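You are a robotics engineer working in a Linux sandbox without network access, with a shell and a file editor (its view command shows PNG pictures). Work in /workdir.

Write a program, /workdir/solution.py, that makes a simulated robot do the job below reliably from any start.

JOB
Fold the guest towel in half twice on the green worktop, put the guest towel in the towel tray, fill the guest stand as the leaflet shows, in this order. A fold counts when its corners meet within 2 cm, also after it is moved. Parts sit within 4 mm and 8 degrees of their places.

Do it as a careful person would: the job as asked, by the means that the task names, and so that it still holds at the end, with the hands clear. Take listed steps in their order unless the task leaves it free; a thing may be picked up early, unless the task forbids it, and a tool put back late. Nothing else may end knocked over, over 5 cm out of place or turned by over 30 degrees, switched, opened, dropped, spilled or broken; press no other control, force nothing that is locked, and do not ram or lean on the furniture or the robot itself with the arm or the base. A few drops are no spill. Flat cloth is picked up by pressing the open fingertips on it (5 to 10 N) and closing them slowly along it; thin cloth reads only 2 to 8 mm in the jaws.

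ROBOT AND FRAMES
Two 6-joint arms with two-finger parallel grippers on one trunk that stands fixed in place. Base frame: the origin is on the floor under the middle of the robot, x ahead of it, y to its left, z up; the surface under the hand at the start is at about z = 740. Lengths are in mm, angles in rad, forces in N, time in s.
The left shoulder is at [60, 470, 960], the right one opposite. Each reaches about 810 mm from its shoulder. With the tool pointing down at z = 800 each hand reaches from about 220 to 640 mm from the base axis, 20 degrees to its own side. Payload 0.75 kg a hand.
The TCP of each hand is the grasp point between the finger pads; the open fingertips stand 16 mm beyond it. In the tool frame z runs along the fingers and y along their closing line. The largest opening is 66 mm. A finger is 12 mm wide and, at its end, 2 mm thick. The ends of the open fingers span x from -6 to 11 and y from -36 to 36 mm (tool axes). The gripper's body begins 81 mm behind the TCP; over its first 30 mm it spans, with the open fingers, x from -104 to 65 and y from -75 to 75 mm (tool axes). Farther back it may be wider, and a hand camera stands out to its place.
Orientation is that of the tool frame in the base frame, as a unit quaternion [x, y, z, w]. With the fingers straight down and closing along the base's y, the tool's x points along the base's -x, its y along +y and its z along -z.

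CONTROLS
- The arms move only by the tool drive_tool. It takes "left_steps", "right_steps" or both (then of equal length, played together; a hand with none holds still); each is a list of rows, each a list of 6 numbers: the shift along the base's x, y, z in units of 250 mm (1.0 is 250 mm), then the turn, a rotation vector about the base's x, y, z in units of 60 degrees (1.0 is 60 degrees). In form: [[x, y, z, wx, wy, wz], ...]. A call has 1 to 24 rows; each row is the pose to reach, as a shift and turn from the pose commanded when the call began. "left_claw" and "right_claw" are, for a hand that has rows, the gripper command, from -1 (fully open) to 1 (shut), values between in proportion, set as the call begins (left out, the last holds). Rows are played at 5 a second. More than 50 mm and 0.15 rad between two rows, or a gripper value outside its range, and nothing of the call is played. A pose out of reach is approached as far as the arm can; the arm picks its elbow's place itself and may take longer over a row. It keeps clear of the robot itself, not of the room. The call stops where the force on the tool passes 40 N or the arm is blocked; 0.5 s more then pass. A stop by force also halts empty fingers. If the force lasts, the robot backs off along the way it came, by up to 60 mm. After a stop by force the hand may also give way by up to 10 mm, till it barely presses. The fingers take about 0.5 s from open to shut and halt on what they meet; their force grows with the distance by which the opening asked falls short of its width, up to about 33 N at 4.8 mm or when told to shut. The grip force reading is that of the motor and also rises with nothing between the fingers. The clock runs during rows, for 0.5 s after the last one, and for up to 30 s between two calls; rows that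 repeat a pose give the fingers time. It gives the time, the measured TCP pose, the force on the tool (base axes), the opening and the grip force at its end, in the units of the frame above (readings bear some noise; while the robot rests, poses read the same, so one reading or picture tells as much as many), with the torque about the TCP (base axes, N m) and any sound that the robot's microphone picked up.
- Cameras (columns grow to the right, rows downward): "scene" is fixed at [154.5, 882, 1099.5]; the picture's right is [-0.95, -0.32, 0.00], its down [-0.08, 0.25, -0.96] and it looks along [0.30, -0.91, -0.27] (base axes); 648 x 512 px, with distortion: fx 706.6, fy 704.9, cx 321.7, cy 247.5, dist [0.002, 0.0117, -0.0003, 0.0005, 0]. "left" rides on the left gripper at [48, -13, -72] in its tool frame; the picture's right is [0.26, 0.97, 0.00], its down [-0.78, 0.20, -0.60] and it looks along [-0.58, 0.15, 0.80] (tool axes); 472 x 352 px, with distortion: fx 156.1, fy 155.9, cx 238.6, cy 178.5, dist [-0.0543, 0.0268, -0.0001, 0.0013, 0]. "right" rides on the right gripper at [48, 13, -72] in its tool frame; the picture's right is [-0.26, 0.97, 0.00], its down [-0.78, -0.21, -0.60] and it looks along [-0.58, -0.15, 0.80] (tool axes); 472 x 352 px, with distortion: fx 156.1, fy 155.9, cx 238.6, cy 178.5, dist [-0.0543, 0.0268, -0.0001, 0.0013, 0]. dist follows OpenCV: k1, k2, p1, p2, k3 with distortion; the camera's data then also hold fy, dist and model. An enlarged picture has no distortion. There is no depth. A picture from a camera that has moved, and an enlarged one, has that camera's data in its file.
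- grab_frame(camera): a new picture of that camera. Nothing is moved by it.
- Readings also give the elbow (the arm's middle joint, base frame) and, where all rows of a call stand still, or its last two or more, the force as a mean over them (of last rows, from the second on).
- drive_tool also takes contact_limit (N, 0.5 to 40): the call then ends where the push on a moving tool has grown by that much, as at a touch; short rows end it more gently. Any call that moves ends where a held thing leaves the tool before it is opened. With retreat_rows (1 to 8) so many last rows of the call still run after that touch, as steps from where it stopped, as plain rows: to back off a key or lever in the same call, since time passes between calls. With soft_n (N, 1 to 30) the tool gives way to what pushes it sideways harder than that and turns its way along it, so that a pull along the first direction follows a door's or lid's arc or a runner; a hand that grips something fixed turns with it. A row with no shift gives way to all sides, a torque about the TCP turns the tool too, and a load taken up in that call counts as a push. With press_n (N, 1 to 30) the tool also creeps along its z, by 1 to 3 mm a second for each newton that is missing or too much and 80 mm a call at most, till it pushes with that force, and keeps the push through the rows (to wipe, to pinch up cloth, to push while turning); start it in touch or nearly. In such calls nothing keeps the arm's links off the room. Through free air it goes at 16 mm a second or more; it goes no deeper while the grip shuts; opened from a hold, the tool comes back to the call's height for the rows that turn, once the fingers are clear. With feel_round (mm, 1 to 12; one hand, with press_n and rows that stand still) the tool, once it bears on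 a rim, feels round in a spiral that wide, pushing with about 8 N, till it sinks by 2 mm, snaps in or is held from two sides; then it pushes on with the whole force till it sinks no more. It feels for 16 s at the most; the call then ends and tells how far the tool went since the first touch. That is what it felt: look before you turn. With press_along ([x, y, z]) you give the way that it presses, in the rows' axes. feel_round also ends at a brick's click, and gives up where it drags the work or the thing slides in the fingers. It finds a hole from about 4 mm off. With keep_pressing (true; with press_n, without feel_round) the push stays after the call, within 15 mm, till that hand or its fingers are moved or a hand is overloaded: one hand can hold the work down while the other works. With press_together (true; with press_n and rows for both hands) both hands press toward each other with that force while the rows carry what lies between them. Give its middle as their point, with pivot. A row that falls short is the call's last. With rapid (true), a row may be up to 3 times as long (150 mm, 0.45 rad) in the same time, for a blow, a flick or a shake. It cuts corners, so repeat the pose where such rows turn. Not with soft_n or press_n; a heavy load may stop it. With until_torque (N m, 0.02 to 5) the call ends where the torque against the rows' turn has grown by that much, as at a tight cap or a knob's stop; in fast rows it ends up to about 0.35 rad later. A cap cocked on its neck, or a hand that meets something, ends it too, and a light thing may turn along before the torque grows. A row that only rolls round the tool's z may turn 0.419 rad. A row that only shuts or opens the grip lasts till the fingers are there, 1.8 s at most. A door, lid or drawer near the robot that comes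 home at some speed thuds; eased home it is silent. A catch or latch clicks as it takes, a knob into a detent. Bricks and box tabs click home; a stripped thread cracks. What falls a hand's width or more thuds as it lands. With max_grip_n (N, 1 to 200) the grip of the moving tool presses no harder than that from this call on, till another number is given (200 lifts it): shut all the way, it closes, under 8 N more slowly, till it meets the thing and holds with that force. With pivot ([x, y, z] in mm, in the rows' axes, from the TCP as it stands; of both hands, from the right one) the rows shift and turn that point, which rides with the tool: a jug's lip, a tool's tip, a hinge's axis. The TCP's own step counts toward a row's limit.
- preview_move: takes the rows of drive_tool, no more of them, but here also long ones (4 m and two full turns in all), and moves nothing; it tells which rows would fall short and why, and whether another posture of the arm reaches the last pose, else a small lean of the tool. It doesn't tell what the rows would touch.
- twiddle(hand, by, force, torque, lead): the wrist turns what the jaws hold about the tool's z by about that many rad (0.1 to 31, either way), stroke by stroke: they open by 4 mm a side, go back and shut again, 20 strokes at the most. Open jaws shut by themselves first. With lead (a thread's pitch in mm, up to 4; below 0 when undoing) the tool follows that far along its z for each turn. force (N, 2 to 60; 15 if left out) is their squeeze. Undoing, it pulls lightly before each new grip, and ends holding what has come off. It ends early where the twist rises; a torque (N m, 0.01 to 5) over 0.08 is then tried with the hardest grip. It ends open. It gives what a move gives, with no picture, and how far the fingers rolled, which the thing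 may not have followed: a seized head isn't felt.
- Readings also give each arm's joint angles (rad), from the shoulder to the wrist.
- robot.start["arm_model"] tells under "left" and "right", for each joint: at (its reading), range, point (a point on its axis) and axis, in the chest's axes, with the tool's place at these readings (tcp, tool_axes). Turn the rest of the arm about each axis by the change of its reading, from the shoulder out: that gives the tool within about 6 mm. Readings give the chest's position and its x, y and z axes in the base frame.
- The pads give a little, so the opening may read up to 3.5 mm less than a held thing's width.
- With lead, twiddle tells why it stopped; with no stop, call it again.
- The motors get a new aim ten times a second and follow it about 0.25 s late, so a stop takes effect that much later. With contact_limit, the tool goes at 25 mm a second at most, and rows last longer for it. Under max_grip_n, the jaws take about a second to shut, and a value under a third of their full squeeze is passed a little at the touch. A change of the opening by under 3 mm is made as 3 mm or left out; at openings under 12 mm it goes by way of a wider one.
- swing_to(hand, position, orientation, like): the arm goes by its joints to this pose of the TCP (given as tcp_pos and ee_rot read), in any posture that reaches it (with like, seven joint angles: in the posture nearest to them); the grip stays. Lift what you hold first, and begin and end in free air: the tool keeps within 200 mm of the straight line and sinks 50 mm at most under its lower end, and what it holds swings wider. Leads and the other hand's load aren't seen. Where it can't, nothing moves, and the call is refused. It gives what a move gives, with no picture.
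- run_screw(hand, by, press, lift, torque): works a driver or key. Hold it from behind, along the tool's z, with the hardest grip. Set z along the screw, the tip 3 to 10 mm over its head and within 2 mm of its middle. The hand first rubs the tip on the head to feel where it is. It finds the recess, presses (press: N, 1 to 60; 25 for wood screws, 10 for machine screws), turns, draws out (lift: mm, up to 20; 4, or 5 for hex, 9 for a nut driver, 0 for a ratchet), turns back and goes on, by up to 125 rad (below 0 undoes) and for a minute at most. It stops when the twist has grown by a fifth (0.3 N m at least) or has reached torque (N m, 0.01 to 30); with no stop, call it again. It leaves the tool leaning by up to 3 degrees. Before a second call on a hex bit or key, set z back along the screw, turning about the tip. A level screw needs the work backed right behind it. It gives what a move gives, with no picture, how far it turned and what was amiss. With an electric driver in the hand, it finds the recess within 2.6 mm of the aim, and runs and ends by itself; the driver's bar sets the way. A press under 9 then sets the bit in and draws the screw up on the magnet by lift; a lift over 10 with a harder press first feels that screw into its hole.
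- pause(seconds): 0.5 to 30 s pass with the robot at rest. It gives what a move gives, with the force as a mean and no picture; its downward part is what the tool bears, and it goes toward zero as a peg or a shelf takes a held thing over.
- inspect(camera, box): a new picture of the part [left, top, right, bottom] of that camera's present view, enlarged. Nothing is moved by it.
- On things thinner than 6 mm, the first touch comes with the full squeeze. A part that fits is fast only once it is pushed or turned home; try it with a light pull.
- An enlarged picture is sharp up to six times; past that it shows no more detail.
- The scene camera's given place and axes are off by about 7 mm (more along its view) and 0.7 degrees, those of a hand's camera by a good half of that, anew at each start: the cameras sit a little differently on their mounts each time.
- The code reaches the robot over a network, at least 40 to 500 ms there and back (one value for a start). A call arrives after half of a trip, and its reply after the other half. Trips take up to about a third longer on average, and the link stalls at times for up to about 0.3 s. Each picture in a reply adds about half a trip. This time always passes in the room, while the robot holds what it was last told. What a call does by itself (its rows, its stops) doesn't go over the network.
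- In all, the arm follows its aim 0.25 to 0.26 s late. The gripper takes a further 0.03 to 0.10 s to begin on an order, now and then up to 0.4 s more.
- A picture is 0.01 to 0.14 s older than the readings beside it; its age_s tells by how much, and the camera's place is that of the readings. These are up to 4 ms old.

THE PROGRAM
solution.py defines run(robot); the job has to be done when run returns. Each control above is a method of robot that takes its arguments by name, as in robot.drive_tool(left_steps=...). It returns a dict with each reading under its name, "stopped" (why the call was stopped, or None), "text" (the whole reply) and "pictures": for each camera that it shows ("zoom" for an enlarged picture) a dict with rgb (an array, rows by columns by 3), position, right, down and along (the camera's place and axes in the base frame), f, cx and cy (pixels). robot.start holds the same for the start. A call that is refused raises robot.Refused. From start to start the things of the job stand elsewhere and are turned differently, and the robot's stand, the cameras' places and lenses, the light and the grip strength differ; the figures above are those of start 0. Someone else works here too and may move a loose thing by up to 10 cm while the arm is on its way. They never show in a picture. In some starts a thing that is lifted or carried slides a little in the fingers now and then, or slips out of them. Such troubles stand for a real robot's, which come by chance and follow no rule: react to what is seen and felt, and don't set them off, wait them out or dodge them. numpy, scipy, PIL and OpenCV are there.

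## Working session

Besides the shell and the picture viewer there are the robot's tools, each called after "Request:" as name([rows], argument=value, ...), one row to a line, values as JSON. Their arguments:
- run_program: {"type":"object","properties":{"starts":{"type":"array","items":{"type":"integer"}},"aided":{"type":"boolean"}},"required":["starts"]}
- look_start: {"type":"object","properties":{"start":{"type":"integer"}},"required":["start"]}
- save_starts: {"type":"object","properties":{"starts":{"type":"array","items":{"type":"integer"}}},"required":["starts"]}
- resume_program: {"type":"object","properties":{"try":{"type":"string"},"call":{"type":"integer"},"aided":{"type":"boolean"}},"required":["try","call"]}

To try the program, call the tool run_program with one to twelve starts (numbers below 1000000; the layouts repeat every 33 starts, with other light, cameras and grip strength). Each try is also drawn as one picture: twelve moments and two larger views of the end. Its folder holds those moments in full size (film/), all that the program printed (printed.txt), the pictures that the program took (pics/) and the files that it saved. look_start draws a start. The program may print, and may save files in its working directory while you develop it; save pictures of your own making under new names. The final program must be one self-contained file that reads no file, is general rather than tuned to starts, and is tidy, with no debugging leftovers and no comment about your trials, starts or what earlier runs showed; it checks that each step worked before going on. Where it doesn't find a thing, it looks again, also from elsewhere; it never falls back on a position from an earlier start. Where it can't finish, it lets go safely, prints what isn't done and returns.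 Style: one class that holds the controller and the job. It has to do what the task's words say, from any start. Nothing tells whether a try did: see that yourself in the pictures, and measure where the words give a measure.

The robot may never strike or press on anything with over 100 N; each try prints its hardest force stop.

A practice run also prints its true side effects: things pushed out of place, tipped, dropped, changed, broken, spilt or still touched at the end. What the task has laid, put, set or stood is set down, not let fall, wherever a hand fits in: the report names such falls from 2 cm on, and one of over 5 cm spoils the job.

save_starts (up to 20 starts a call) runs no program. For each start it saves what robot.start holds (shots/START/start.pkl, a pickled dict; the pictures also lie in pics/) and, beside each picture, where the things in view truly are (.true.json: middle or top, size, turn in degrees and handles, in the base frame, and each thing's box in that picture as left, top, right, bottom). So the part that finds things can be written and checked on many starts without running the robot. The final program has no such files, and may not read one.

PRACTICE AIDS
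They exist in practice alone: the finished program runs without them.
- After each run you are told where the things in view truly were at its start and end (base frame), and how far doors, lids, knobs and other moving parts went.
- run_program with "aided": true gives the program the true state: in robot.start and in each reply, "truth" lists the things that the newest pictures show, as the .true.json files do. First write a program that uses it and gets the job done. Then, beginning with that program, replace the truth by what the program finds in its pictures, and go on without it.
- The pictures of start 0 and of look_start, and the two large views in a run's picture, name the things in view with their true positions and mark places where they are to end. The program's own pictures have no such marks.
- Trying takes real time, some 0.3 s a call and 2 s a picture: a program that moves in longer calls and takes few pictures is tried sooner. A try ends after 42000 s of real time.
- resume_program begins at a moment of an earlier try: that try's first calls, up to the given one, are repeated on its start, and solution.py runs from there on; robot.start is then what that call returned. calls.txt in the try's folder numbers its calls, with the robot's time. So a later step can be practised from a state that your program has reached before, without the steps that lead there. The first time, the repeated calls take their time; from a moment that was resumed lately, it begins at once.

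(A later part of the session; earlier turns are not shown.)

View /workdir/view/a.png

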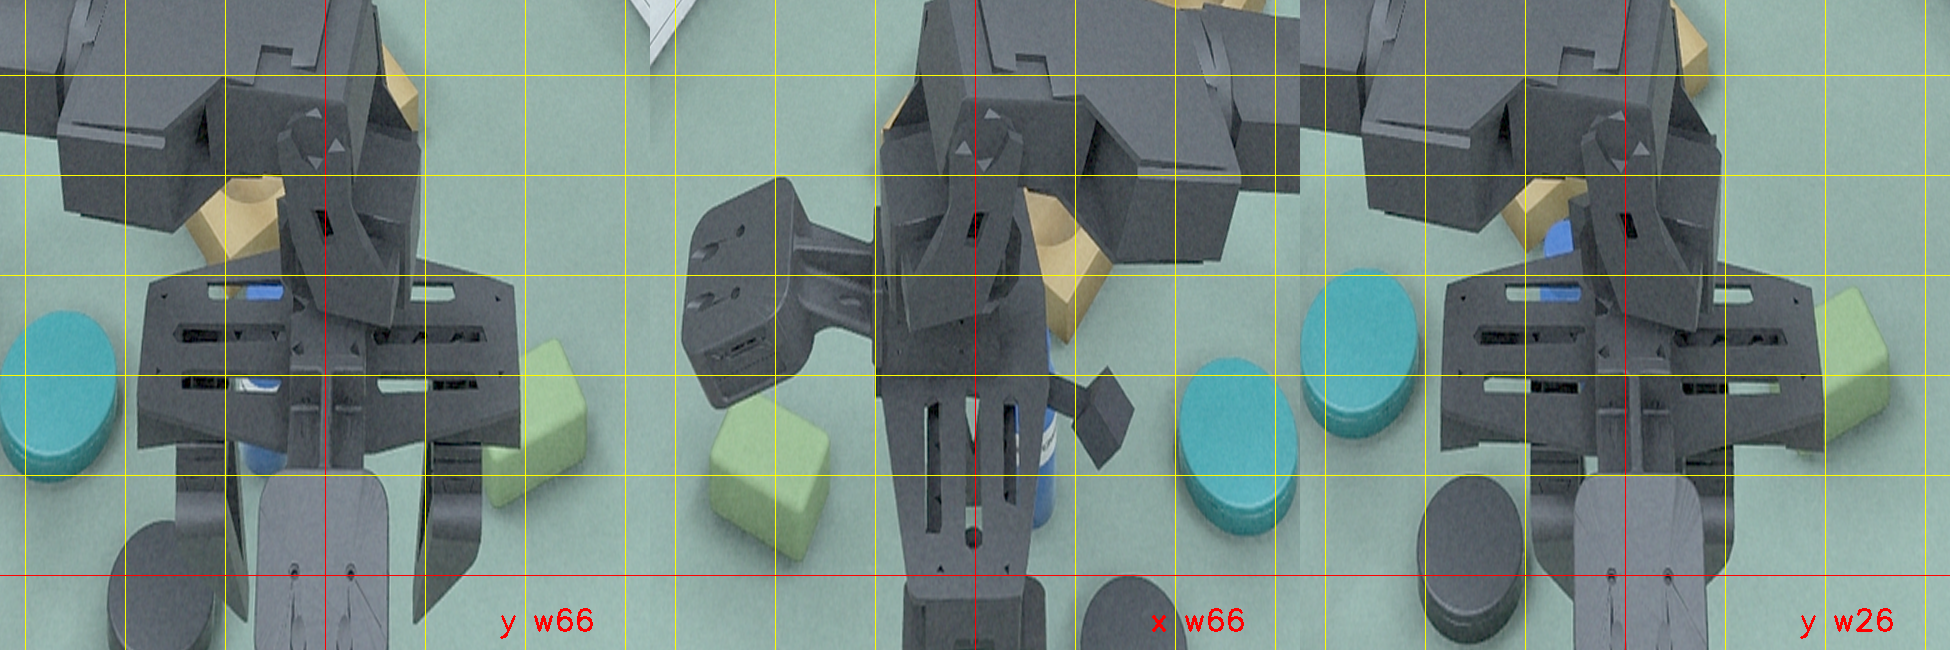

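```bash
cd /workdir && ls . src dev && wc -l src/* dev/*.py && cat src/00_head.py src/10_motion.py
```

```text
.:
dev
pics
runs
shots
solution.py
src
start0
view

dev:
__pycache__
build.sh
c1.py
c2.py
d1.py
e1.py
e2.py
e3.py
edges.pkl
g1.py
g2.py
h.py
job.py
kin.py
lay.py
lib0.py
m.py
mont.py
o.sh
pnp.py
r1.py
rp.py
s1.py
t1.py
t10.py
t11.py
t12.py
t13.py
t2.py
t3.py
t4.py
t5.py
t6.py
t7.py
t8.py
t9.py
tl.py
u.py
v1.py
v2.py
v3.py
v4.py
v5.py
var.txt

src:
00_head.py
10_motion.py
20_vision.py
30_survey.py
40_cloth_vision.py
   157 src/00_head.py
   181 src/10_motion.py
   313 src/20_vision.py
    31 src/30_survey.py
    71 src/40_cloth_vision.py
    38 dev/c1.py
    29 dev/c2.py
    21 dev/d1.py
    11 dev/e1.py
    15 dev/e2.py
    17 dev/e3.py
    18 dev/g1.py
    10 dev/g2.py
    67 dev/h.py
   753 dev/job.py
    23 dev/kin.py
    22 dev/lay.py
    84 dev/lib0.py
    16 dev/m.py
    12 dev/mont.py
    52 dev/pnp.py
    11 dev/r1.py
    26 dev/rp.py
    24 dev/s1.py
    39 dev/t1.py
    97 dev/t10.py
   105 dev/t11.py
   124 dev/t12.py
   151 dev/t13.py
    41 dev/t2.py
    41 dev/t3.py
    29 dev/t4.py
    20 dev/t5.py
    25 dev/t6.py
    31 dev/t7.py
    50 dev/t8.py
    85 dev/t9.py
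    83 dev/tl.py
    64 dev/u.py
    51 dev/v1.py
    12 dev/v2.py
    17 dev/v3.py
    26 dev/v4.py
    47 dev/v5.py
  3140 total
"""Folds the guest towel twice, lays it in the tray and fills the guest stand."""
from types import SimpleNamespace as Bag

import cv2
import numpy as np
from scipy import ndimage
from scipy.spatial.transform import Rotation

HANDS = ("left", "right")
SIDES = {"left": 1, "right": -1}
UP = np.array([0.0, 0.0, 1.0])
TABLE = 740.0                  # height of the worktop
CLOTH = TABLE + 4.0            # height of the towel lying flat

# The arm
JOINTS = [0, 1, 3, 4, 5, 6]    # the readings that belong to real joints
HAND_LENGTH = 200.0            # wrist to TCP
ARM_REACH = 580.0              # shoulder to wrist, short of the stretched arm
TIP = 16.0                     # fingertips beyond the TCP
OPEN = 66.0
JOINT_PLAY = np.array([2.5, 18.0, 7.0, 5.0, 3.5, 3.0]) / 1000

# How far the readings may be from the truth. For an arm: joint offsets, sag of shoulder, elbow and wrist,
# shift and turn of the hand, shift of the base. For the scene camera: shift and turn.
ARM_DOUBT = np.r_[.012, .02, .03, .03, .05, .04, .015, .015, .03, 2.5, 1.5, 1.5, .007, .007, .007, 2, 2, 2]
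SCENE_DOUBT = np.r_[6, 6, 6, .009, .009, .009]
CAMERA_SLOTS = {"left": np.arange(18), "right": np.arange(18, 36), "scene": np.arange(36, 42)}

# Colours, as stretches of (log red/green, log blue/green) measured from the worktop's green
COLOURS = {
    "green": ((-.04, -.04), (.01, .01)), "pale": ((.14, .17), (.18, -.01)), "lime": ((-.02, -.24), (-.1, -.5)),
    "teal": ((-.35, .14), (-1.1, .14)), "blue": ((-.05, .45), (-.55, .78)), "purple": ((.32, .45), (.6, .85)),
    "red": ((.75, .04), (1.4, -.08)), "orange": ((.56, -.1), (.85, -.6)), "wood": ((.36, -.28), (.55, -.85)),
    "yellow": ((.28, -.6), (.42, -1.8)),
}
LABEL = {name: i for i, name in enumerate([*COLOURS, "dark", "hidden"])}

# The view from above: its corner, its cells and their size
MAP_CORNER, MAP_SHAPE, CELL = np.array([90.0, -900.0]), (400, 840), 2.0

# Where the left and the right hand look from: place, yaw and tilt
SURVEY = [
    (((410, 370, 980), 0.3, 0.45), ((370, -90, 990), 0.7, 0.35)),
    (((340, 90, 980), -0.7, 0.35), ((440, -400, 980), -0.2, 0.5)),
    (((320, 220, 970), -0.1, 0.0), ((320, -170, 970), 0.2, 0.0)),
]


def unit(v):
    v = np.asarray(v, float)
    return v / (np.linalg.norm(v, axis=-1, keepdims=True) + 1e-12)


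def length(v):
    return np.linalg.norm(v, axis=-1)


def turn(rotvec):
    return cv2.Rodrigues(np.asarray(rotvec, float))[0]


def rotvec(matrix):
    return Rotation.from_matrix(matrix).as_rotvec()


def heading(angle):
    return np.array([np.cos(angle), np.sin(angle), 0.0])


def bearing(v):
    return np.arctan2(v[1], v[0])


def wrap(angle, period=2 * np.pi):
    return (angle + period / 2) % period - period / 2


def at(xy, z):
    return np.array([xy[0], xy[1], z], float)


def tool_axes(yaw, tilt=0.0, toward=None):
    """Fingers down, camera facing `yaw`, then leaned by `tilt` toward a heading."""
    toward = yaw if toward is None else toward
    return turn(heading(toward - np.pi / 2) * tilt) @ turn(UP * yaw) @ np.diag([-1.0, 1.0, -1.0])


def ring(z, radius, half=(0, 0), middle=(0, 0)):
    """A level circle, or with `half` a rectangle with rounded corners."""
    angles = (np.arange(32) + 0.5) * np.pi / 16
    spokes = np.c_[np.cos(angles), np.sin(angles)]
    return np.c_[middle + spokes * radius + np.sign(spokes) * half, np.full(32, float(z))]


def solid(low, high, radius, half=(0, 0), top_radius=None):
    return np.vstack([ring(low, radius, half), ring(high, top_radius or radius, half)])


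def project(view, points):
    seen = (points - view.pos) @ view.rot.T
    return seen[..., :2] / np.maximum(seen[..., 2:], 5.0) * view.focal + view.centre


def on_level(view, pixels, z):
    """Where the rays through these pixels meet the height z."""
    flat = (np.asarray(pixels, float) - view.centre) / view.focal
    rays = np.concatenate([flat, np.ones_like(flat[..., :1])], -1) @ view.rot
    return view.pos + rays * (z - view.pos[2]) / np.minimum(rays[..., 2:], -1e-3)


def to_cells(points):
    return (np.asarray(points)[..., :2] - MAP_CORNER) / CELL


def from_cells(cells):
    return np.asarray(cells) * CELL + MAP_CORNER


def sample(image, pixels, smooth=False, outside=0):
    pixels = np.asarray(pixels, np.float32)
    return cv2.remap(image, pixels, None, cv2.INTER_LINEAR if smooth else cv2.INTER_NEAREST,
                     borderMode=cv2.BORDER_CONSTANT, borderValue=outside)


def paint(shape, outlines):
    """A mask of the convex hulls of these sets of (column, row) points."""
    mask = np.zeros(shape, np.uint8)
    for points in outlines:
        hull = cv2.convexHull(np.round(np.clip(points, -4000, 4000) * 8).astype(np.int32))
        cv2.fillConvexPoly(mask, hull, 1, shift=3)
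    return mask > 0


def grow(mask, cells):
    return cv2.distanceTransform((~mask).astype(np.uint8), cv2.DIST_L2, 5) <= cells


def miniature(colour, *blends):
    return dict(colours=[colour], trim=["pale", "dark", *blends], pieces=[solid(1.4, 56, 12.7), solid(56, 74.1, 10.2)])


# The stand's pockets, in its own frame (x to the right, y to the back), and the things on the worktop
POCKETS = [ring(20.4, 13.8, middle=(x, 39.3)) for x in (-78, -26, 26, 78)] + [
    ring(20.4, 25.1, middle=(-68, -27)), ring(20.4, 22.1, middle=(72, -27)), ring(20.4, 3, (14.4, 24.4), (4.3, -27))]
THINGS = {
    "stand": dict(colours=["wood"], pieces=[solid(0.4, 22, 0.5, (103.1, 62.1))], pockets=POCKETS, turns=True),
    "tray": dict(colours=["pale"], pieces=[solid(2.6, 25, 12, (90, 120), 15)], turns=True),
    "blue miniature": miniature("blue", "teal"), "yellow miniature": miniature("yellow", "wood"),
    "red miniature": miniature("red", "orange"), "purple miniature": miniature("purple"),
    "soap": dict(colours=["lime"], pieces=[solid(1, 27, 2, (13.3, 23.3))], turns=True),
    "tumbler": dict(colours=["pale", "dark"], pieces=[solid(0, 71.6, 23, top_radius=25.6)]),
    "cotton pot": dict(colours=["pale"], trim=["dark"], pieces=[solid(0, 41.7, 20.6, top_radius=21.2)]),
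    "tumbler cover": dict(colours=["teal"], pieces=[solid(0, 13.2, 28.2, top_radius=28.6)]),
    "pot lid": dict(colours=["dark"], trim=["pale"], pieces=[solid(0, 13.1, 24.1)]),
}




class Job:
    def __init__(self, robot):
        self.robot = robot
        self.state = robot.start
        self.arms = {hand: self.read_arm(hand) for hand in HANDS}
        self.things = {}
        for i, (name, form) in enumerate(THINGS.items()):
            form = {"trim": [], "pockets": [], "turns": False, **form}
            self.things[name] = Bag(name=name, slots=42 + 3 * i + np.arange(3), base=TABLE, known=False, loose=True,
                                    seen=None, **form)
        # One estimate for the errors of the readings and the places (x, y, turn) of the things
        doubt = np.r_[ARM_DOUBT, ARM_DOUBT, SCENE_DOUBT, np.ones(3 * len(THINGS))]
        self.estimate, self.spread = np.zeros(len(doubt)), np.diag(doubt ** 2)
        self.green = {}

    # ------------------------------------------------------------------ kinematics

    def read_arm(self, hand):
        model = self.robot.start["arm_model"][hand]
        chest = np.array(self.robot.start["chest position"])
        points = np.array(model["point"])[JOINTS] + chest
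        return Bag(zero=np.array(model["at"])[JOINTS], points=points, shoulder=points[1],
                   axes=unit(np.array(model["axis"])[JOINTS]), limits=np.array(model["range"])[JOINTS],
                   tcp=np.array(model["tcp"]) + chest, tool=turn(rotvec(np.array(model["tool_axes"]).T)),
                   lag=np.zeros(6), mount=np.zeros(3), looked_from=None)

    def chain(self, hand, q):
        """Pose of the TCP at these joint angles, and its Jacobian."""
        arm = self.arms[hand]
        rot, shift = np.eye(3), np.zeros(3)
        axes, points = np.empty((6, 3)), np.empty((6, 3))
        for i in range(6):
            axes[i], points[i] = rot @ arm.axes[i], rot @ arm.points[i] + shift
            rot = rot @ turn(arm.axes[i] * (q[i] - arm.zero[i]))
            shift = points[i] - rot @ arm.points[i]
        tcp = rot @ arm.tcp + shift
        return tcp, rot @ arm.tool, np.vstack([np.cross(axes, tcp - points).T, axes.T])

    def solve(self, hand, pos, rot, q, chain):
        q = np.array(q, float)
        for _ in range(25):
            p, r, jac = chain(hand, q)
            scale = np.array([1, 1, 1, 200, 200, 200.0])
            miss = np.r_[pos - p, rotvec(rot @ r.T)] * scale
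            if length(miss) < 0.02:
                break
            jac = jac * scale[:, None]
            step = np.linalg.solve(jac.T @ jac + 25 * np.eye(6), jac.T @ miss)
            q += step * min(1.0, 0.3 / np.abs(step).max())
            q[2] = max(q[2], 0.5)
        return q

    def joints(self, hand):
        """The joint readings, sharpened with the finer reading of the TCP."""
        rot = Rotation.from_quat(self.state[hand + "_ee_rot"]).as_matrix()
        q = np.array(self.state[hand + "_joint angles"])[JOINTS]
        p, r, jac = self.chain(hand, q)
        miss = np.array(self.state[hand + "_tcp_pos"]) - p
        return q + jac[:3].T @ np.linalg.solve(jac[:3] @ jac[:3].T + 400 * np.eye(3), miss)

    @staticmethod
    def error_model(rot, jac):
        """The shift and turn of the hand for each of the arm's errors."""
        hinges = jac[:, [1, 2, 4]]
        load = (hinges[2] - 100 * np.cross(hinges[3:].T, rot[:, 2])[:, 2]) / [400, 300, 100]
        return np.hstack([jac, hinges * load, np.kron(np.eye(2), rot), np.eye(6)[:, :3]])

    def true_chain(self, hand, q):
        pos, rot, jac = self.chain(hand, q)
        error = self.error_model(rot, jac) @ self.estimate[CAMERA_SLOTS[hand]]
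        return pos + error[:3], turn(error[3:]) @ rot, jac

    def pose(self, hand):
        return self.true_chain(hand, self.joints(hand))[:2]

    def width(self, hand):
        return self.state[hand + "_gripper_width"]

    def stretch(self, hand, pos, rot):
        return length(pos - HAND_LENGTH * rot[:, 2] - self.arms[hand].shoulder)

    def outward(self, hand, pos):
        return bearing(pos[:2] - self.arms[hand].shoulder[:2])

    def least_tilt(self, hand, points, yaw, toward=None, most=1.5):
        """The smallest lean with which the hand reaches all these points, or None."""
        for tilt in np.arange(0, most + 0.01, 0.04):
            if self.stretch(hand, np.atleast_2d(points), tool_axes(yaw, tilt, toward)).max() <= ARM_REACH:
                return tilt
        return None

    # ------------------------------------------------------------------ motion

    def call(self, control, **arguments):
        reply = getattr(self.robot, control)(**arguments)
        if "clock" in reply:
            self.state = reply
        return reply

    def plan_rows(self, paths, pace):
        """Poses along the waypoints, as many for each hand, at most `pace` mm apart."""
        here = {hand: self.pose(hand) for hand in paths}
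        rows = {hand: [] for hand in paths}
        for stage in zip(*paths.values()):
            legs = {}
            for hand, (pos, rot) in zip(paths, stage):
                rot = here[hand][1] if rot is None else rot
                legs[hand] = (*here[hand], pos - here[hand][0], rotvec(rot @ here[hand][1].T))
                here[hand] = (pos, rot)
            count = max(max(length(leg[2]) / pace, length(leg[3]) / 0.11) for leg in legs.values())
            count = max(1, int(np.ceil(count - 0.05)))
            for hand, (pos, rot, shift, spin) in legs.items():
                rows[hand] += [(pos + shift * k / count, turn(spin * k / count) @ rot) for k in range(1, count + 1)]
        return rows

    def commands(self, hand, poses):
        """Rows for these poses, each joint led by the slack that its friction eats."""
        arm = self.arms[hand]
        q = turned_at = self.joints(hand)
        lag = arm.lag.copy()
        base_pos, base_rot, _ = self.chain(hand, q + lag)
        rows, lags = [], []
        for pos, rot in poses:
            q = self.solve(hand, pos, rot, q, self.true_chain)
            play = JOINT_PLAY.copy()
            play[1] *= 0.3 + 0.7 * length((pos - 140 * rot[:, 2] - arm.shoulder)[:2]) / 480
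            moved = np.abs(q - turned_at) > 0.0012
            lag = np.where(moved, np.sign(q - turned_at) * play, lag)
            turned_at = np.where(moved, q, turned_at)
            p, r, _ = self.chain(hand, q + lag)
            rows.append(np.r_[(p - base_pos) / 250, rotvec(r @ base_rot.T) / np.radians(60)])
            lags.append(lag)
        return np.array(rows), lags

    def follow(self, paths, pace=30.0, hold=0, grip=None, **options):
        """Moves one or both hands through true poses. Returns why it stopped early, or None."""
        poses = self.plan_rows(paths, pace)
        poses = {hand: rows + rows[-1:] * hold for hand, rows in poses.items()}
        while True:
            planned = {hand: self.commands(hand, rows[:20]) for hand, rows in poses.items()}
            steps = np.stack([np.vstack([np.zeros(6), rows]) for rows, _ in planned.values()])
            gaps = np.diff(steps, axis=1)
            parts = np.ceil(np.maximum(length(gaps[..., :3]) * 250 / 48, length(gaps[..., 3:]) * np.radians(60) / 0.14)
                            .max(0) + 1e-6).astype(int)
            used = max(1, int((np.cumsum(parts) <= 24).sum()))
            arguments = dict(options)
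            for hand, rows in zip(planned, steps):
                rows = [rows[i] + (rows[i + 1] - rows[i]) * (k + 1) / parts[i] for i in range(used) for k in range(parts[i])]
                arguments[hand + "_steps"] = np.round(rows[:24], 5).tolist()
                if grip and hand in grip:
                    arguments[hand + "_claw"] = float(np.clip(1 - 2 * grip[hand] / OPEN, -1, 1))
            stopped = self.call("drive_tool", **arguments)["stopped"]
            for hand in planned:
                self.arms[hand].lag = np.zeros(6) if stopped else planned[hand][1][used - 1]
            poses = {hand: rows[used:] for hand, rows in poses.items()}
            if stopped or not poses[hand]:
                return stopped

    def move(self, hand, *waypoints, rot=None, grip=None, **options):
        return self.follow({hand: [(np.array(p, float), rot) for p in waypoints]},
                           grip=None if grip is None else {hand: grip}, **options)

    def settle(self, goals, within=1.0, tries=4):
        """Corrects until the hands rest at these poses."""
        for _ in range(tries):
            off = {hand: [goal] for hand, goal in goals.items()
                   if length(goal[0] - self.pose(hand)[0]) > within
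                   or length(rotvec(goal[1] @ self.pose(hand)[1].T)) > 0.015 * within}
            if not off:
                return
            self.follow(off, hold=1)

    def stay(self, hands, rows=2, grip=None, **options):
        """A call whose rows stand still: for the fingers, or for pressing."""
        for hand in hands:
            options[hand + "_steps"] = [[0.0] * 6] * rows
            if grip is not None:
                options[hand + "_claw"] = float(np.clip(1 - 2 * grip / OPEN, -1, 1))
        return self.call("drive_tool", **options)
```

```bash
cd /workdir && cat src/20_vision.py
```

```text
    # ------------------------------------------------------------------ pictures

    def picture(self, camera, box=None):
        if box is None:
            return self.develop(camera, self.call("grab_frame", camera=camera)["pictures"][camera])
        return self.develop(camera, self.call("inspect", camera=camera, box=[int(v) for v in box])["pictures"]["zoom"])

    def develop(self, camera, picture):
        """A picture without distortion, its colours named, with what places its camera."""
        focal = np.array([picture["f"], picture.get("fy", picture["f"])])
        view = Bag(camera=camera, focal=focal, centre=np.array([picture["cx"], picture["cy"]]), jitter=np.zeros(6),
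                   told_pos=np.array(picture["position"], float), fitted={},
                   told_rot=turn(rotvec(np.array([picture[axis] for axis in ("right", "down", "along")]))))
        rgb = picture["rgb"].astype(np.float32)
        if "dist" in picture:
            matrix = np.array([[focal[0], 0, view.centre[0]], [0, focal[1], view.centre[1]], [0, 0, 1]])
            rgb = cv2.undistort(rgb, matrix, np.array(picture["dist"], float))
        light = np.log(cv2.GaussianBlur(rgb, (0, 0), 0.8) + 3)
        tone = np.dstack([light[..., 0] - light[..., 1], light[..., 2] - light[..., 1], light.mean(2)])
        green = self.worktop_green(view, tone)
        view.tone = tone - green
        view.labels = self.name_colours(view.tone)
        red, mid, blue = np.exp(light - np.r_[green[0], 0, green[1]] - green[2]).astype(np.float32).transpose(2, 0, 1)
        view.mix = np.dstack([red - mid, blue - mid, (red + mid + blue) / 3])
        view.lever = np.zeros((6, len(self.estimate)))
        if camera in HANDS:
            view.joints = self.joints(camera)
            view.pivot, view.tool, jac = self.chain(camera, view.joints)
            view.told_pos += view.tool @ self.arms[camera].mount
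            view.lever[:, CAMERA_SLOTS[camera]] = self.error_model(view.tool, jac)
        else:
            view.pivot = view.told_pos
            view.lever[:, CAMERA_SLOTS[camera]] = np.eye(6)
        return self.aim(view)

    def aim(self, view, estimate=None):
        error = view.lever @ (self.estimate if estimate is None else estimate) + view.jitter
        spin = turn(error[3:])
        view.rot, view.pos = view.told_rot @ spin.T, view.pivot + error[:3] + spin @ (view.told_pos - view.pivot)
        return view

    def worktop_green(self, view, tone):
        """The worktop's tone in this picture. At first it is the commonest one in front of the robot."""
        if view.camera not in self.green:
            told = Bag(pos=view.told_pos, rot=view.told_rot, focal=view.focal, centre=view.centre)
            grid = np.stack(np.meshgrid(np.arange(300, 620, 12.0), np.arange(-400, 400, 12.0), TABLE), -1)[:, :, 0]
            tones = sample(tone, project(told, grid)).reshape(-1, 3)
            tones = tones[tones[:, 2] > 3.9]
            self.green[view.camera] = tones[(length(tones[:, None, :2] - tones[:, :2]) < 0.04).sum(1).argmax()]
        tones, green = tone[::3, ::3].reshape(-1, 3), self.green[view.camera]
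        for reach in (0.7, 0.5, 0.5):
            alike = (np.abs(tones - green) < (0.05, 0.05, reach)).all(1)
            if alike.mean() > 0.04:
                green = np.median(tones[alike], 0)
        return green

    @staticmethod
    def name_colours(tone):
        hue = tone[..., :2]
        gaps = []
        for first, last in np.array(list(COLOURS.values()), np.float32):
            along = np.clip((hue - first) @ (last - first) / ((last - first) ** 2).sum(), 0, 1)
            gaps.append(((hue - first - along[..., None] * (last - first)) ** 2).sum(-1))
        labels = np.argmin(gaps, 0).astype(np.uint8)
        limit = np.select([labels == LABEL["pale"], labels == LABEL["green"]], [-0.42, -0.95], -1.5)
        dark = tone[..., 2] < limit
        labels[dark] = LABEL["dark"]
        patches, _ = ndimage.label(cv2.morphologyEx(dark.astype(np.uint8), cv2.MORPH_OPEN, np.ones((4, 4))))
        rim = np.unique(np.r_[patches[1], patches[-2], patches[:, 1], patches[:, -2]])
        labels[grow(np.isin(patches, rim[rim > 0]), 1.5)] = LABEL["hidden"]
        return labels

    @staticmethod
    def from_above(view, z=TABLE):
        """The picture's colour labels on the map, as if all lay at height z."""
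        ground = np.c_[view.rot[:, :2] * CELL, view.rot @ (at(MAP_CORNER, z) - view.pos)]
        seen = np.indices(MAP_SHAPE).transpose(1, 2, 0) @ ground[:, :2].T + ground[:, 2]
        pixels = seen[..., :2] / np.maximum(seen[..., 2:], 1e-3) * view.focal + view.centre
        return sample(view.labels, np.clip(pixels, -9, 9000), outside=LABEL["hidden"])

    def find_mount(self, hand, sightings):
        """Where the hand's camera really sits, from the fingertips' corners at several openings."""
        rays, offsets = [], []
        for view, opening in sightings:
            rot, pos = view.told_rot @ view.tool, (view.told_pos - view.pivot) @ view.tool
            told = Bag(rot=rot, pos=pos, focal=view.focal, centre=view.centre)
            rows, columns = np.nonzero(grow(view.labels == LABEL["hidden"], 3) & (view.tone[..., 2] < -0.75))
            pixels = np.c_[columns, rows]
            for side in (-1, 1):
                corner = np.array([6.0, side * (opening / 2 + 0.3), TIP])
                outward = np.array([-0.6 * side, -0.8])
                near = pixels[length(pixels - project(told, corner)) < 0.11 * view.focal[0]]
                if len(near):
                    pixel = near[np.argmax(near @ outward)] + 0.5 * outward
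                    ray = unit(np.r_[(pixel - view.centre) / view.focal, 1.0] @ rot)
                    rays.append(np.eye(3) - np.outer(ray, ray))
                    offsets.append(rays[-1] @ (corner - pos))
        shift, trust = np.zeros(3), np.ones(len(rays))
        for scale in (4, 2, 1, 0.7, 0.7):
            shift = np.linalg.solve(np.tensordot(trust, rays, 1) + 0.003 * np.eye(3), trust @ offsets)
            trust = 1 / (1 + (length(rays @ shift - offsets) / scale) ** 2) ** 2
        self.arms[hand].mount += shift
        for view, _ in sightings:
            view.told_pos += view.tool @ shift
        return trust.sum() > 0.55 * 2 * len(sightings)

    # ------------------------------------------------------------------ finding things

    def place_of(self, thing, estimate=None):
        x, y, yaw = (self.estimate if estimate is None else estimate)[thing.slots]
        return np.array([x, y, thing.base]), turn(UP * yaw)

    def match(self, view, above, thing, guess, yaws):
        """Slides the thing's outline over the map near a guess. Returns its best score and place."""
        def worth(*values):
            table = np.full(len(LABEL), values[0], np.float32)
            for names, value in zip((thing.trim, thing.colours, ["green"], ["hidden"]), values[1:]):
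                table[[LABEL[name] for name in names]] = value
            return table

        best = (-1.0, None)
        for yaw in yaws:
            shadows = [to_cells(on_level(view, project(view, at(guess, thing.base) + piece @ turn(UP * yaw).T), TABLE))
                       for piece in thing.pieces]
            low = np.vstack(shadows).min(0).astype(int) - 6
            size = np.vstack(shadows).max(0).astype(int) + 7 - low
            if size.max() > 260:
                break
            inside = paint(size, [(shadow - low)[:, ::-1] for shadow in shadows])
            around = grow(inside, 5) & ~grow(inside, 1)
            slack = 8 + size.max() // 5
            window = sample(above, (np.indices(size + 2 * slack).T + low - slack)[..., ::-1], outside=LABEL["hidden"]).T
            scores = sum(cv2.matchTemplate(table[window], (mask * share / mask.sum()).astype(np.float32), cv2.TM_CCORR)
                         for table, mask, share in ((worth(-0.3, 0.5, 1, -1, 0), inside, 0.65),
                                                    (worth(0, -0.1, -1, 1, 0), around, 0.35)))
            cell = np.array(np.unravel_index(scores.argmax(), scores.shape))
            if scores.max() > best[0]:
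                shrink = 1 - (thing.base + thing.pieces[-1][-1, 2] / 2 - TABLE) / (view.pos[2] - TABLE)
                best = (scores.max(), np.r_[guess[:2] + (cell - slack) * CELL * shrink, yaw])
        return best

    def spot(self, view, above, thing):
        """The best match of a thing among the patches of its colour."""
        mask = np.isin(above, [LABEL[name] for name in thing.colours]).astype(np.uint8)
        mask = cv2.morphologyEx(mask, cv2.MORPH_OPEN, np.ones((3, 3)))
        count, _, stats, middles = cv2.connectedComponentsWithStats(mask)
        points = np.vstack(thing.pieces)
        width, depth, height = np.ptp(points, axis=0)
        best = (-1.0, None)
        for area, middle in zip(stats[1:, 4] * CELL ** 2, from_cells(middles[1:, ::-1])):
            rise = (thing.base + height / 2 - TABLE) / (view.pos[2] - TABLE)
            slope = length(middle - view.pos[:2]) / (view.pos[2] - TABLE)
            expected = (width * depth + width * height * slope) / (1 - rise) ** 2
            if rise > 0.7 or slope > 3.5 or not 0.15 < area / expected < 2.5:
                continue
            guess = middle + (view.pos[:2] - middle) * rise
            found = self.match(view, above, thing, guess, np.arange(-np.pi, 0, 0.2) if thing.turns else [0.0])
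            if found[0] > 0.3:
                yaws = found[1][2] + np.arange(-0.12, 0.13, 0.04) if thing.turns else [0.0]
                best = max(best, self.match(view, above, thing, found[1], yaws), key=lambda pair: pair[0])
        return best

    def edges(self, view, thing, pos, rot, reach, cover=None):
        """Searches across the thing's outline for its edges in the picture.

        Returns the outline's points in the thing's frame, their normals in the picture, the pixels of their
        edges, which of them are rims of pockets, and the share of the visible outline that was found.
        """
        hulls = [project(view, pos + piece @ rot.T) for piece in thing.pieces]
        points, normals, pocket = [], [], []
        for i, piece in enumerate(thing.pieces + thing.pockets):
            pixels = project(view, pos + piece @ rot.T)
            order = cv2.convexHull(pixels.astype(np.float32), returnPoints=False)[:, 0]
            order = np.r_[order, order[0]]
            sides = np.diff(pixels[order], axis=0)
            way = np.r_[0, np.cumsum(length(sides) + 1e-9)]
            stops = np.linspace(0, way[-1], int(np.clip(way[-1] / 3, 12, 40 if i else 90)), endpoint=False)
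            local = np.stack([np.interp(stops, way, column) for column in piece[order].T], 1)
            outward = unit(sides[np.searchsorted(way, stops, "right") - 1] @ [[0, -1], [1, 0]])
            if i < len(hulls) > 1:
                beside = project(view, pos + local @ rot.T) + outward
                clear = ~sample(paint(view.labels.shape, hulls[:i] + hulls[i + 1:]).astype(np.uint8), beside[None])[0]\
                    .astype(bool)
                local, outward = local[clear], outward[clear]
            points.append(local), normals.append(outward), pocket.append(np.full(len(local), i >= len(hulls)))
        points, normals, pocket = np.vstack(points), np.vstack(normals), np.concatenate(pocket)
        pixels = project(view, pos + points @ rot.T)
        steps = np.arange(-reach - 3, reach + 3.1, 0.5)
        lines = pixels[:, None] + steps[:, None] * normals[:, None]
        mix, labels = sample(view.mix, lines, True), sample(view.labels, lines, outside=LABEL["hidden"])
        blocked = labels == LABEL["hidden"]
        if cover is not None:
            blocked |= sample(cover.astype(np.uint8), lines) > 0
        own = np.isin(labels, [LABEL[name] for name in thing.colours + thing.trim])
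        change = (mix[:, 8:-4] - mix[:, 4:-8]) / (mix[..., 2].mean(1) + 0.05)[:, None, None]
        strength = np.where(pocket[:, None], 0.6 * change[..., 2], length(change * [1, 1, 0.35]))
        free = ~(blocked[:, :-12] | blocked[:, 6:-6] | blocked[:, 12:])
        fitting = own[:, 1:-11] & (own[:, 11:-1] == pocket[:, None]) & free
        peaks = (strength == ndimage.maximum_filter1d(strength, 3, axis=1)) & fitting
        peaks[:, [0, -1]] = False
        best = (strength * peaks * (1 - 0.5 * (steps[6:-6] / reach) ** 2)).argmax(1).clip(1, len(steps) - 14)
        before, peak, after = (strength[np.arange(len(best)), best + k] for k in (-1, 0, 1))
        found = peaks[np.arange(len(best)), best] & (peak > 0.045)
        offset = steps[6:-6][best] + 0.25 * (after - before) / np.maximum(2 * peak - before - after, 1e-6)
        return Bag(points=points[found], normals=normals[found], pocket=pocket[found],
                   pixels=(pixels + offset[:, None] * normals)[found],
                   share=found.sum() / max(free[:, len(steps) // 2 - 6].sum(), 1), count=len(found))

    @staticmethod
    def edge_misses(view, edges, pos, rot):
        """How far the edges lie outside the outline in mm, and how that falls as its points shift."""
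        points = pos + edges.points @ rot.T
        seen = (points - view.pos) @ view.rot.T
        scale = np.maximum(seen[:, 2], 5.0) / view.focal[0]
        misses = ((edges.pixels - project(view, points)) * edges.normals).sum(1) * scale
        slopes = np.c_[edges.normals, -(edges.normals * seen[:, :2]).sum(1) / np.maximum(seen[:, 2], 5.0)] @ view.rot
        return points, misses, slopes, np.hypot(0.35 * scale, 0.25)

    def study(self, view, search=()):
        """Fits the things' outlines in a picture, and so corrects their places and the camera's."""
        above = self.from_above(self.aim(view))
        size = len(self.estimate)
        prior = np.r_[self.estimate, np.zeros(6)]
        spread = np.zeros((size + 6, size + 6))
        spread[:size, :size] = self.spread
        spread[size:, size:] = np.diag(np.square([.3, .3, .3, .001, .001, .001])) * (view.camera in HANDS or 0.01)
        if view.camera in HANDS:
            arm, joints = self.arms[view.camera], CAMERA_SLOTS[view.camera][:6]
            if arm.looked_from is not None:
                spread[joints, joints] += 0.003 ** 2 * min(length(view.joints - arm.looked_from), 1.5)
            arm.looked_from = view.joints
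        spotted = self.spot_all(view, above, search)
        for name, place in spotted.items():
            thing = self.things[name]
            if not thing.known:
                prior[thing.slots] = place
                spread[thing.slots], spread[:, thing.slots] = 0, 0
                spread[thing.slots, thing.slots] = 50 ** 2, 50 ** 2, 0.3 ** 2
            elif thing.turns:
                place[2] = prior[thing.slots[2]] + wrap(place[2] - prior[thing.slots[2]], np.pi)
        things = [thing for thing in self.things.values() if thing.name in spotted or thing.known]
        state, jumps = prior.copy(), {name: 20.0 for name in spotted}
        for stage, reach in enumerate((3.5, 3.0, 2.0, 1.5)):
            places = {thing.name: self.place_of(thing, state) for thing in things}
            if stage == 0:
                places.update({name: (at(p, self.things[name].base), turn(UP * p[2])) for name, p in spotted.items()})
            found = self.all_edges(view, [t for t in things if stage > 1 or t.name in spotted], places, reach)
            for k in range(6 if stage == 0 else 3):
                state, after = self.adjust(view, found, state, prior, spread, jumps, 0 if stage + k < 4 else 1)
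        self.estimate, self.spread = state[:size], after[:size, :size]
        for name, edges in found.items():
            view.fitted[name] = edges
            if edges.fit > 0.5 and len(edges.points) > 0.25 * edges.count:
                self.things[name].known, self.things[name].seen = True, self.state["clock"]
        return view

    def spot_all(self, view, above, names):
        spotted = {}
        matches = {name: self.spot(view, above, self.things[name]) for name in names}
        for name, (score, place) in sorted(matches.items(), key=lambda item: -item[1][0]):
            thing = self.things[name]
            near = thing.known and place is not None and length(place[:2] - self.estimate[thing.slots[:2]]) < 45
            if score > (0.5 if near else 0.75 if thing.known else 0.66) and all(length(place[:2] - p[:2]) > 22 for p in spotted.values()):
                spotted[name] = place
        return spotted

    def all_edges(self, view, things, places, reach):
        shadows = {name: [project(view, pos + piece @ rot.T) for piece in self.things[name].pieces]
                   for name, (pos, rot) in places.items() if (pos - view.pos) @ view.rot[2] > 60}
        found = {}
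        for thing in things:
            if thing.name in shadows:
                pos, rot = places[thing.name]
                cover = paint(view.labels.shape, [shadow for name in shadows for shadow in shadows[name]
                                                  if name not in (thing.name, "stand", "tray")])
                pixel = view.focal[0] / length(pos - view.pos)
                edges = self.edges(view, thing, pos, rot, np.ceil(reach * np.clip(1.6 * pixel, 1, 3)), cover)
                if len(edges.points) >= 8 and edges.share > 0.4:
                    found[thing.name] = edges
        return found

    def adjust(self, view, found, state, prior, spread, jumps, strict):
        """One Gauss-Newton step. A thing that disagrees with the rest is taken to have been moved."""
        size = len(self.estimate)
        spread, lever = spread.copy(), np.c_[view.lever, np.eye(6)]
        information, pull = np.zeros_like(spread), np.zeros(size + 6)
        for name, edges in found.items():
            thing = self.things[name]
            pos, rot = self.place_of(thing, state)
            points, misses, slopes, noise = self.edge_misses(view, edges, pos, rot)
            rows = -np.c_[slopes, np.cross(points - view.pivot - lever[:3] @ state, slopes)] @ lever
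            rows[:, thing.slots] = np.c_[slopes[:, :2], np.cross(points - pos, slopes)[:, 2] * thing.turns]
            swell = np.c_[edges.pocket, ~edges.pocket] * noise[:, None]
            weights = min(1.0, (60 if thing.pockets else 14) / len(misses)) / noise ** 2
            if strict:
                close = 1 / (1 + ((misses - np.median(misses)) / noise / 2) ** 2) ** 2
                edges.fit, edges.misses = edges.share * (close > 0.25).mean(), misses
                weights = weights * close
            weights = np.diag(weights) - (weights[:, None] * swell) @ np.linalg.solve(
                swell.T @ (weights[:, None] * swell) + np.eye(2) / 2, swell.T * weights)
            information += rows.T @ weights @ rows
            pull += rows.T @ weights @ (misses + rows @ (state - prior))
            spread[thing.slots, thing.slots] += jumps.setdefault(name, 2.0) ** 2 * np.array([1, 1, 4e-4])
        gain = np.linalg.inv(np.eye(size + 6) + information @ spread)
        force = gain @ pull
        for name in found:
            jumps[name] = max(0.3 * jumps[name] ** 2 * length(force[self.things[name].slots] * [1, 1, 0.02]), 0.05)
        state = prior + spread @ force
        view.jitter = state[size:]
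        self.aim(view, state[:size])
        after = spread @ gain
        return state, (after + after.T) / 2
```

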